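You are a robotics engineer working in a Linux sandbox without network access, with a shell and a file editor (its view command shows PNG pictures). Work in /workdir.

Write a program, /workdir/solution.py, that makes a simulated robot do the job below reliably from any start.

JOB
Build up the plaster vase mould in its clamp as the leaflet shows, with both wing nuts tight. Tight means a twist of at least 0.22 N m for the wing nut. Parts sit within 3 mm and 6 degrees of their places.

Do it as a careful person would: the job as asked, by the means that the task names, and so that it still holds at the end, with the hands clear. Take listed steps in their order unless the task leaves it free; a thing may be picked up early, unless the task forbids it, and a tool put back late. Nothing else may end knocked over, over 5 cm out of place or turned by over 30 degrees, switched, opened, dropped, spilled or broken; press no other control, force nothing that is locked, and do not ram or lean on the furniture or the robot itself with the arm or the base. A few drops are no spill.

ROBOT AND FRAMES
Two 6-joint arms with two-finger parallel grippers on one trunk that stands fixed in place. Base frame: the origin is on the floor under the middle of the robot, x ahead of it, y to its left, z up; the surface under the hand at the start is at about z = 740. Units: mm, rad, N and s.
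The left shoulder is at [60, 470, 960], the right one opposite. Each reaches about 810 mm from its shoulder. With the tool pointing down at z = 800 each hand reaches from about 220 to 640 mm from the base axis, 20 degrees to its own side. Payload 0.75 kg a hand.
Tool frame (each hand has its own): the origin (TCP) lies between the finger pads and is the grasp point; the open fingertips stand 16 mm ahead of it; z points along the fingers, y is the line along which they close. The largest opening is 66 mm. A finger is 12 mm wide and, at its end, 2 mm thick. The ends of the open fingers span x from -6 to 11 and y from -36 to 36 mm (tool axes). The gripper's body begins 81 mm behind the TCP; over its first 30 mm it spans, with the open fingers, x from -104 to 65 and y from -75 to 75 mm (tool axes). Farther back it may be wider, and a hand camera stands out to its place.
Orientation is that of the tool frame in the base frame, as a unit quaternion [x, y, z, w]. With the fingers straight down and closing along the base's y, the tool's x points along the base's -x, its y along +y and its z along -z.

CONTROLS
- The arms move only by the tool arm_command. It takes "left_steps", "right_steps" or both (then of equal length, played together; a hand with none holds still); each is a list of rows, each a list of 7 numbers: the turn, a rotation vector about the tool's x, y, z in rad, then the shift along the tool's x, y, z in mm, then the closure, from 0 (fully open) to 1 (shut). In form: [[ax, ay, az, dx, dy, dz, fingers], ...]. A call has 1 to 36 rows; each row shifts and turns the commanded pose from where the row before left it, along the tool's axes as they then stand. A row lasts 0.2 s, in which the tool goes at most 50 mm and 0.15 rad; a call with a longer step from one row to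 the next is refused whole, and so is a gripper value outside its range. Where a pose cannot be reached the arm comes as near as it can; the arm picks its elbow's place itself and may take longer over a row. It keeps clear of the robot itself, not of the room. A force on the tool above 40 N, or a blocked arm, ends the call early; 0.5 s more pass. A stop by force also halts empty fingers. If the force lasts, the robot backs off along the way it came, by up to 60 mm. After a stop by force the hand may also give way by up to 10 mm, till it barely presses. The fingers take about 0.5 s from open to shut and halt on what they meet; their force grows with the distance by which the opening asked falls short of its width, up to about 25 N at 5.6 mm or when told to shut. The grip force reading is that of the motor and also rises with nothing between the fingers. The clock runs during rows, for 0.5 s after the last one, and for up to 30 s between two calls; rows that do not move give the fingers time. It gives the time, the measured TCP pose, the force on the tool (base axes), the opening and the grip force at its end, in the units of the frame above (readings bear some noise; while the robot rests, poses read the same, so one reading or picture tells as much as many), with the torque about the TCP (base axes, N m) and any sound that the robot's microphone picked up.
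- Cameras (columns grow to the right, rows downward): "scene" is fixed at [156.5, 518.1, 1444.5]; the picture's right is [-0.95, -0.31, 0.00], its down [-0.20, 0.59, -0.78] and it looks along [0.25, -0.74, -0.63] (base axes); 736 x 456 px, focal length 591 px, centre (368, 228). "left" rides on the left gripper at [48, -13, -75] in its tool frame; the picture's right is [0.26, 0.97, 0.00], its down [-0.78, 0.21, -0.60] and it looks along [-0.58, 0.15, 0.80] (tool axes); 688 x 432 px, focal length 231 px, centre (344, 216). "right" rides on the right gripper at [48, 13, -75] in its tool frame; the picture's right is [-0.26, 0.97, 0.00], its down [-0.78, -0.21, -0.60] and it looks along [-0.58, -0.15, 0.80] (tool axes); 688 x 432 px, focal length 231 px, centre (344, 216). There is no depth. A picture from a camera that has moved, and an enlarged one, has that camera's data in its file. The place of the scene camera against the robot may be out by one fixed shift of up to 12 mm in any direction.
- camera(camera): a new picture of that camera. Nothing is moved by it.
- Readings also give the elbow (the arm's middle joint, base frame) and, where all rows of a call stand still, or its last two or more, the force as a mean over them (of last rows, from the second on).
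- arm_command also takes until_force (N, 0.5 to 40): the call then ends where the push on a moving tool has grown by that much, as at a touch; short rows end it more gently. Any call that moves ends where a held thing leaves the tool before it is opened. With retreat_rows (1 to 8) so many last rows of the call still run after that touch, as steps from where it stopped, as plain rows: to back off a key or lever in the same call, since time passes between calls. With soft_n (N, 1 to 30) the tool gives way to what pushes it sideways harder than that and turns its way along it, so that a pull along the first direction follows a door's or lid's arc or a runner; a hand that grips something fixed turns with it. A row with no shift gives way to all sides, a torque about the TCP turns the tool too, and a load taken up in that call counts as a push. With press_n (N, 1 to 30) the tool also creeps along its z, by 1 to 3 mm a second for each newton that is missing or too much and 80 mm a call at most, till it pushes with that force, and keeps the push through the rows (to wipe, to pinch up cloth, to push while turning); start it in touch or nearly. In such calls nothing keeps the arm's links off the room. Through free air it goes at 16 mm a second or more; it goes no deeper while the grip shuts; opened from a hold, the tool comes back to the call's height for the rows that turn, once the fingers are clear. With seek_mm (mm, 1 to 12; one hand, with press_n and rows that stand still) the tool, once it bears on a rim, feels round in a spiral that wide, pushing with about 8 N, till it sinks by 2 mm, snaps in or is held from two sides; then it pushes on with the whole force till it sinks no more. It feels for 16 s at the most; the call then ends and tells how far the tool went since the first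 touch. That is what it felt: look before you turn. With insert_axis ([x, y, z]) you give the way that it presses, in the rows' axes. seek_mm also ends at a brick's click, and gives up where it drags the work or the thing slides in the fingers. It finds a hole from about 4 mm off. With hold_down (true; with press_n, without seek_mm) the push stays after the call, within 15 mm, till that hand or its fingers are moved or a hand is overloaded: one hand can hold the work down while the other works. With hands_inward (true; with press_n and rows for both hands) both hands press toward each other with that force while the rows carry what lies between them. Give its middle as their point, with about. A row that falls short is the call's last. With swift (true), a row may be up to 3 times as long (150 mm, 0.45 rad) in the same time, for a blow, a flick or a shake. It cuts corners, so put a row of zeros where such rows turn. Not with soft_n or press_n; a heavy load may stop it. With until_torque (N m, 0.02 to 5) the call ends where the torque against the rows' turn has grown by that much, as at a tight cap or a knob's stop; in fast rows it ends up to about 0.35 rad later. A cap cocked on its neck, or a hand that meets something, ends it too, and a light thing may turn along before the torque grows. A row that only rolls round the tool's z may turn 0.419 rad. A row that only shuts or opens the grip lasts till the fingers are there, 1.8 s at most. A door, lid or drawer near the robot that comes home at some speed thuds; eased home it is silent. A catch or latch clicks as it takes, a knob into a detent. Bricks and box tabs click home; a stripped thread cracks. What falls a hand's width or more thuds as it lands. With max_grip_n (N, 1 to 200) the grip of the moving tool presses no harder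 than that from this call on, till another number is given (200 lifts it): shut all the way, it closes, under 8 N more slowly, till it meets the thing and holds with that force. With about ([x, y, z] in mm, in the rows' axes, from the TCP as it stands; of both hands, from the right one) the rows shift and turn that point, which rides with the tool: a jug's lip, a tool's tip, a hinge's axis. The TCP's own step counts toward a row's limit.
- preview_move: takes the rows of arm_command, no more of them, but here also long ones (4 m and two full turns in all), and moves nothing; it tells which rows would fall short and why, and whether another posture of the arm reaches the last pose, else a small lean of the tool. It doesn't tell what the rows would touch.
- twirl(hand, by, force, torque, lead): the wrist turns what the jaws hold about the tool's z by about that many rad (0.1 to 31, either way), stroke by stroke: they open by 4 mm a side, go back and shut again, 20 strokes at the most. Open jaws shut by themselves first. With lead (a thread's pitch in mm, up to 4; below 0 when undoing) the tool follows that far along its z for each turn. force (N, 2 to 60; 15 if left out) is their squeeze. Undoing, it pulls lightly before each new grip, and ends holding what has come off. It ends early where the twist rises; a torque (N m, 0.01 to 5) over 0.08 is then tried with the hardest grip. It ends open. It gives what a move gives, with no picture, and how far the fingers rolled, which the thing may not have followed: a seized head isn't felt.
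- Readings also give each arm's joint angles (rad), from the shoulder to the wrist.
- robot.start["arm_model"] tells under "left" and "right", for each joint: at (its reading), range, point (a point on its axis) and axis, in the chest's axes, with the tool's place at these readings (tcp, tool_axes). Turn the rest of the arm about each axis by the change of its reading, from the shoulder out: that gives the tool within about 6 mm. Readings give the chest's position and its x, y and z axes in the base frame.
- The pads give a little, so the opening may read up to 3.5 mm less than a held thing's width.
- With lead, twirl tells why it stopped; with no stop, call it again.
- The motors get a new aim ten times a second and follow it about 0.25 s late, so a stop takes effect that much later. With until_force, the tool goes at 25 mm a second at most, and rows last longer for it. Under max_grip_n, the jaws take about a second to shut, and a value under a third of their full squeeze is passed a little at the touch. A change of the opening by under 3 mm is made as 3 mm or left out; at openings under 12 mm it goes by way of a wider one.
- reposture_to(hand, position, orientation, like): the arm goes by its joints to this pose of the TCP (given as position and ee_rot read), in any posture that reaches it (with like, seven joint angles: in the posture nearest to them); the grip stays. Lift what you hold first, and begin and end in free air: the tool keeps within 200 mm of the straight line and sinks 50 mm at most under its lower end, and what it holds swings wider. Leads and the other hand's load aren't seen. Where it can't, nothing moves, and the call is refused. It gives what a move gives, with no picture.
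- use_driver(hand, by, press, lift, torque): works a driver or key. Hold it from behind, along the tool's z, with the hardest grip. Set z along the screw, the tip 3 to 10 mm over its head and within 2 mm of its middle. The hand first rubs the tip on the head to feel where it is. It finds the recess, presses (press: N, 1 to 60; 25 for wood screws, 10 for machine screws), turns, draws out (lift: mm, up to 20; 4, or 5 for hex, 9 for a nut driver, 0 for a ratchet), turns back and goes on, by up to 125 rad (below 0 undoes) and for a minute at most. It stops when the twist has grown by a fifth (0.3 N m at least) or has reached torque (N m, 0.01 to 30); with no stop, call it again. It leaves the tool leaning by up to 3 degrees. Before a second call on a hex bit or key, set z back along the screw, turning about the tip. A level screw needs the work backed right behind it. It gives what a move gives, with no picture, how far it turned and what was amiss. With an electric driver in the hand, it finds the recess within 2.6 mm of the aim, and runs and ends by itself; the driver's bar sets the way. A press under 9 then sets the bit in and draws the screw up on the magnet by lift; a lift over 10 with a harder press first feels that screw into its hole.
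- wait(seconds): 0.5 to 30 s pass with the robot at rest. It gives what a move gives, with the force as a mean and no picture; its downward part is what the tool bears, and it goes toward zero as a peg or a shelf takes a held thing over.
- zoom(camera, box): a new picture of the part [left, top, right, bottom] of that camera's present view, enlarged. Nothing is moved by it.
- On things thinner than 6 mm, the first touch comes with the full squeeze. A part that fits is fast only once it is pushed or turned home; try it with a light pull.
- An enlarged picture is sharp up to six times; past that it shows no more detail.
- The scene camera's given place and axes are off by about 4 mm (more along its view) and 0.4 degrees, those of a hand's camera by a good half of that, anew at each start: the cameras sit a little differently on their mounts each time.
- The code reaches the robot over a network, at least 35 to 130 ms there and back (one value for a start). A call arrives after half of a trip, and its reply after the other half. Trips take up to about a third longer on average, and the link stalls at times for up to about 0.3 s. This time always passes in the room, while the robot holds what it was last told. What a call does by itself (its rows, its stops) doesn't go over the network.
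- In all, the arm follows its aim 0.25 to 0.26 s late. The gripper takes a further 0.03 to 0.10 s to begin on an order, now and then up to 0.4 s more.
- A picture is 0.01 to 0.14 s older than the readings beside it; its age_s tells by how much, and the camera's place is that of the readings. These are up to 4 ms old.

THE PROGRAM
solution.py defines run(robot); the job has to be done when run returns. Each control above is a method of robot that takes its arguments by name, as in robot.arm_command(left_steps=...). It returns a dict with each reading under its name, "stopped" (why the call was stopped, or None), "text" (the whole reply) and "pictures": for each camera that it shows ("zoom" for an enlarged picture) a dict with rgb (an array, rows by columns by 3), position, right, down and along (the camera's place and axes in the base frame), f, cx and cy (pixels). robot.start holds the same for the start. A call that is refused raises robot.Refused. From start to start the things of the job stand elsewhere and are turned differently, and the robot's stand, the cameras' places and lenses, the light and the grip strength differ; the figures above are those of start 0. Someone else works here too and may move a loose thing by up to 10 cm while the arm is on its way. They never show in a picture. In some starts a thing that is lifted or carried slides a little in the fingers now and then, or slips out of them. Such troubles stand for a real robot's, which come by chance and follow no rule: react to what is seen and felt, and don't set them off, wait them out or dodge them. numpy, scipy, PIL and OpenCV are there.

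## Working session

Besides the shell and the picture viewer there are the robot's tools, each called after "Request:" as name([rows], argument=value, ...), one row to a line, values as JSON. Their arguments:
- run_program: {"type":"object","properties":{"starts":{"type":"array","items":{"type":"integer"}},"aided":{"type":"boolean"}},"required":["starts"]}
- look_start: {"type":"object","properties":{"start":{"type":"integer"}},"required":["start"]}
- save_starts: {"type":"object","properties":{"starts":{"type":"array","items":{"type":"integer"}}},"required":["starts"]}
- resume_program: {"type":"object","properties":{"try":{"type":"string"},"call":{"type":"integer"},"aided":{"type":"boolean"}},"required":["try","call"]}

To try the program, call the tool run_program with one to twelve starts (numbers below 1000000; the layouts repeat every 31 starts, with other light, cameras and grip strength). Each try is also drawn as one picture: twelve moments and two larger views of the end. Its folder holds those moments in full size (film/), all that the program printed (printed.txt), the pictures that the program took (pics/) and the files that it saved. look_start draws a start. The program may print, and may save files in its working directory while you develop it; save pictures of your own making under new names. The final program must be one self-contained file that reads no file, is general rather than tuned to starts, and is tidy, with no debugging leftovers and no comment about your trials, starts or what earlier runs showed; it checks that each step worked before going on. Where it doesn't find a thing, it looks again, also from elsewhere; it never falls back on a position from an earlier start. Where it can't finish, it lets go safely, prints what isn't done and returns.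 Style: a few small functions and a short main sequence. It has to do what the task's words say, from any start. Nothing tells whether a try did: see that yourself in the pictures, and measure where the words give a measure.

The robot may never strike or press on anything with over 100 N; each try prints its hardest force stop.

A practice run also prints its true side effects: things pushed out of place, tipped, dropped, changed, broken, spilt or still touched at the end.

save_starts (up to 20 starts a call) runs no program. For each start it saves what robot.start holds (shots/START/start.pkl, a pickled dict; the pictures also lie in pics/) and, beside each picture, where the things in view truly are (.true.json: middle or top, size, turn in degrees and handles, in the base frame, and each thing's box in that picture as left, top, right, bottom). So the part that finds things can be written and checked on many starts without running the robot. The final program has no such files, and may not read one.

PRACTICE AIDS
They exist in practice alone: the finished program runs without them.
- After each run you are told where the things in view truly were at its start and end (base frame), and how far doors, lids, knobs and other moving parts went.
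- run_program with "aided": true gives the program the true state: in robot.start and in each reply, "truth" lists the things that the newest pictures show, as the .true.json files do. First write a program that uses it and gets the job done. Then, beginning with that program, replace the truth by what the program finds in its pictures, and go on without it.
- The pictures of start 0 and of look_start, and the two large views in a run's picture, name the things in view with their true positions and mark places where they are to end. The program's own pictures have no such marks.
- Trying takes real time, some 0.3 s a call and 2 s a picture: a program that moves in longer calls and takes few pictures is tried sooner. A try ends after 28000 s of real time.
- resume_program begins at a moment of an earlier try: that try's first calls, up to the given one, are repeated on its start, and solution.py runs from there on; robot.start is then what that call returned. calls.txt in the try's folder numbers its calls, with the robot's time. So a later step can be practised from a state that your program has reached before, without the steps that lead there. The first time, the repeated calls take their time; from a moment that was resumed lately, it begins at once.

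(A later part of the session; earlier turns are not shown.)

View /tmp/c.png

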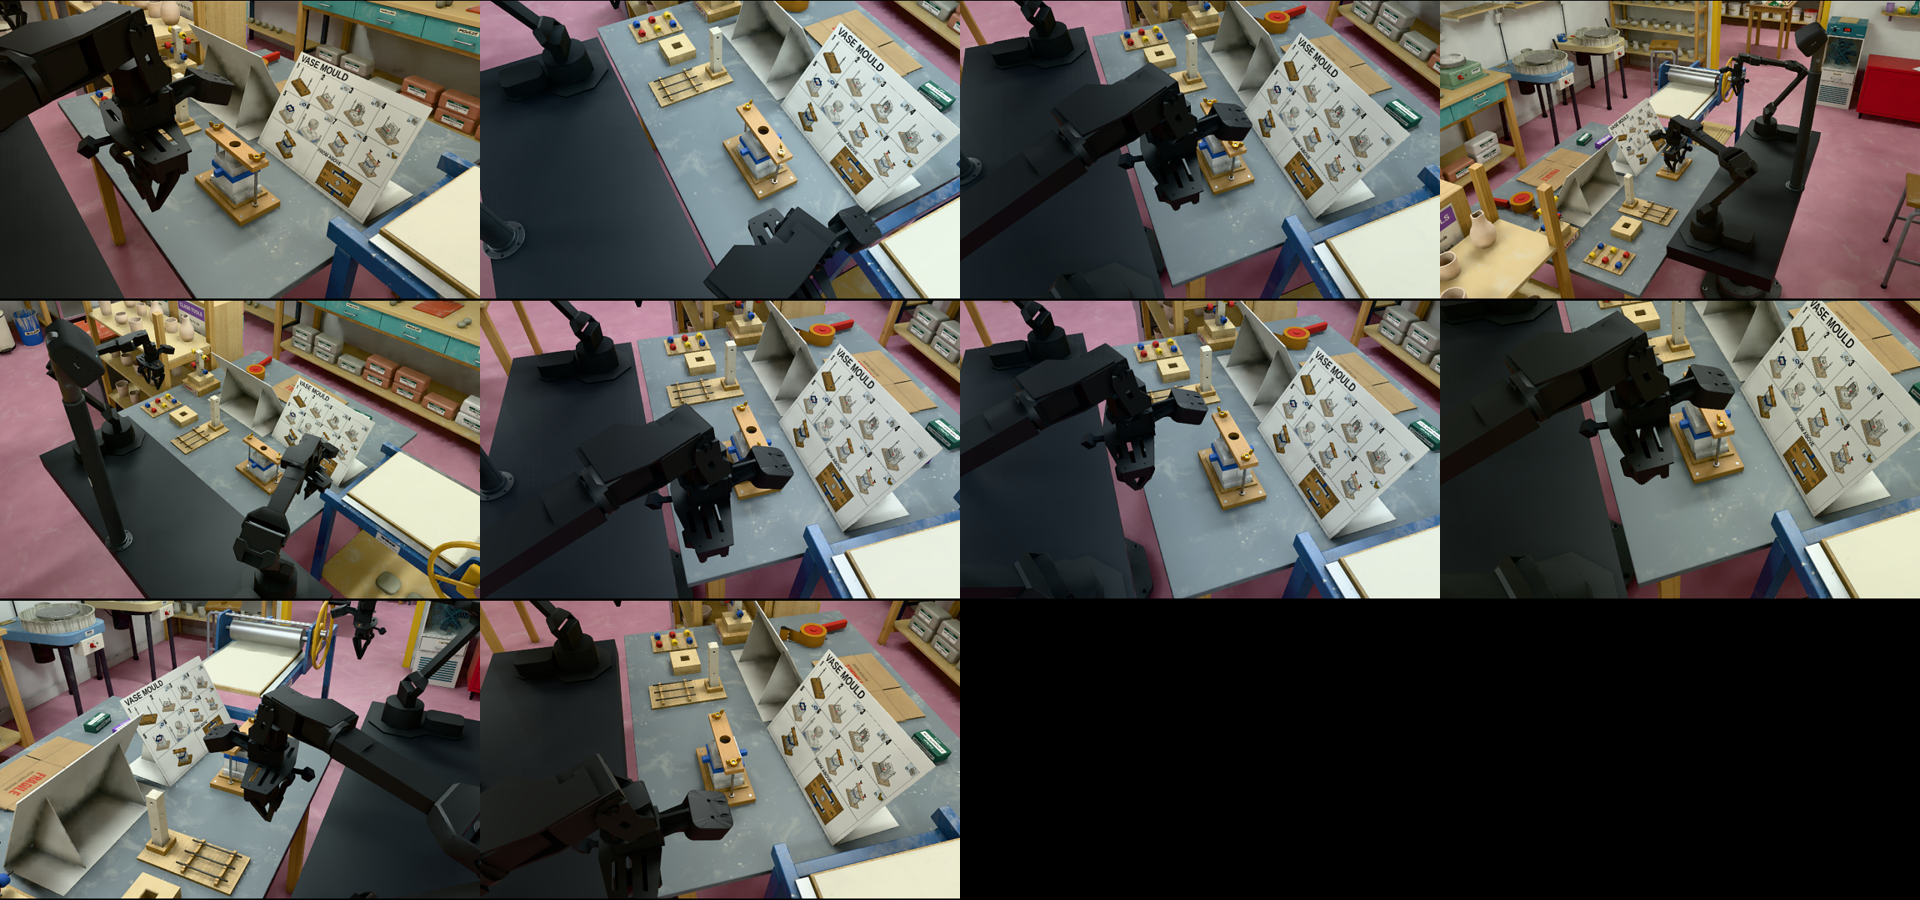

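```bash
cd /workdir; cmp solution.py runs/046_start126/solution.py && echo same; grep -nE "open\(|pickle|truth|Dbg|harness|time\." solution.py; grep -c "" solution.py; grep -c "left the tool" runs/046_*/printed.txt
```

```text
same
2031
runs/046_start110/printed.txt:0
runs/046_start116/printed.txt:2
runs/046_start117/printed.txt:0
runs/046_start118/printed.txt:4
runs/046_start119/printed.txt:0
runs/046_start120/printed.txt:0
runs/046_start121/printed.txt:0
runs/046_start122/printed.txt:0
runs/046_start123/printed.txt:2
runs/046_start124/printed.txt:0
runs/046_start125/printed.txt:0
runs/046_start126/printed.txt:0
```

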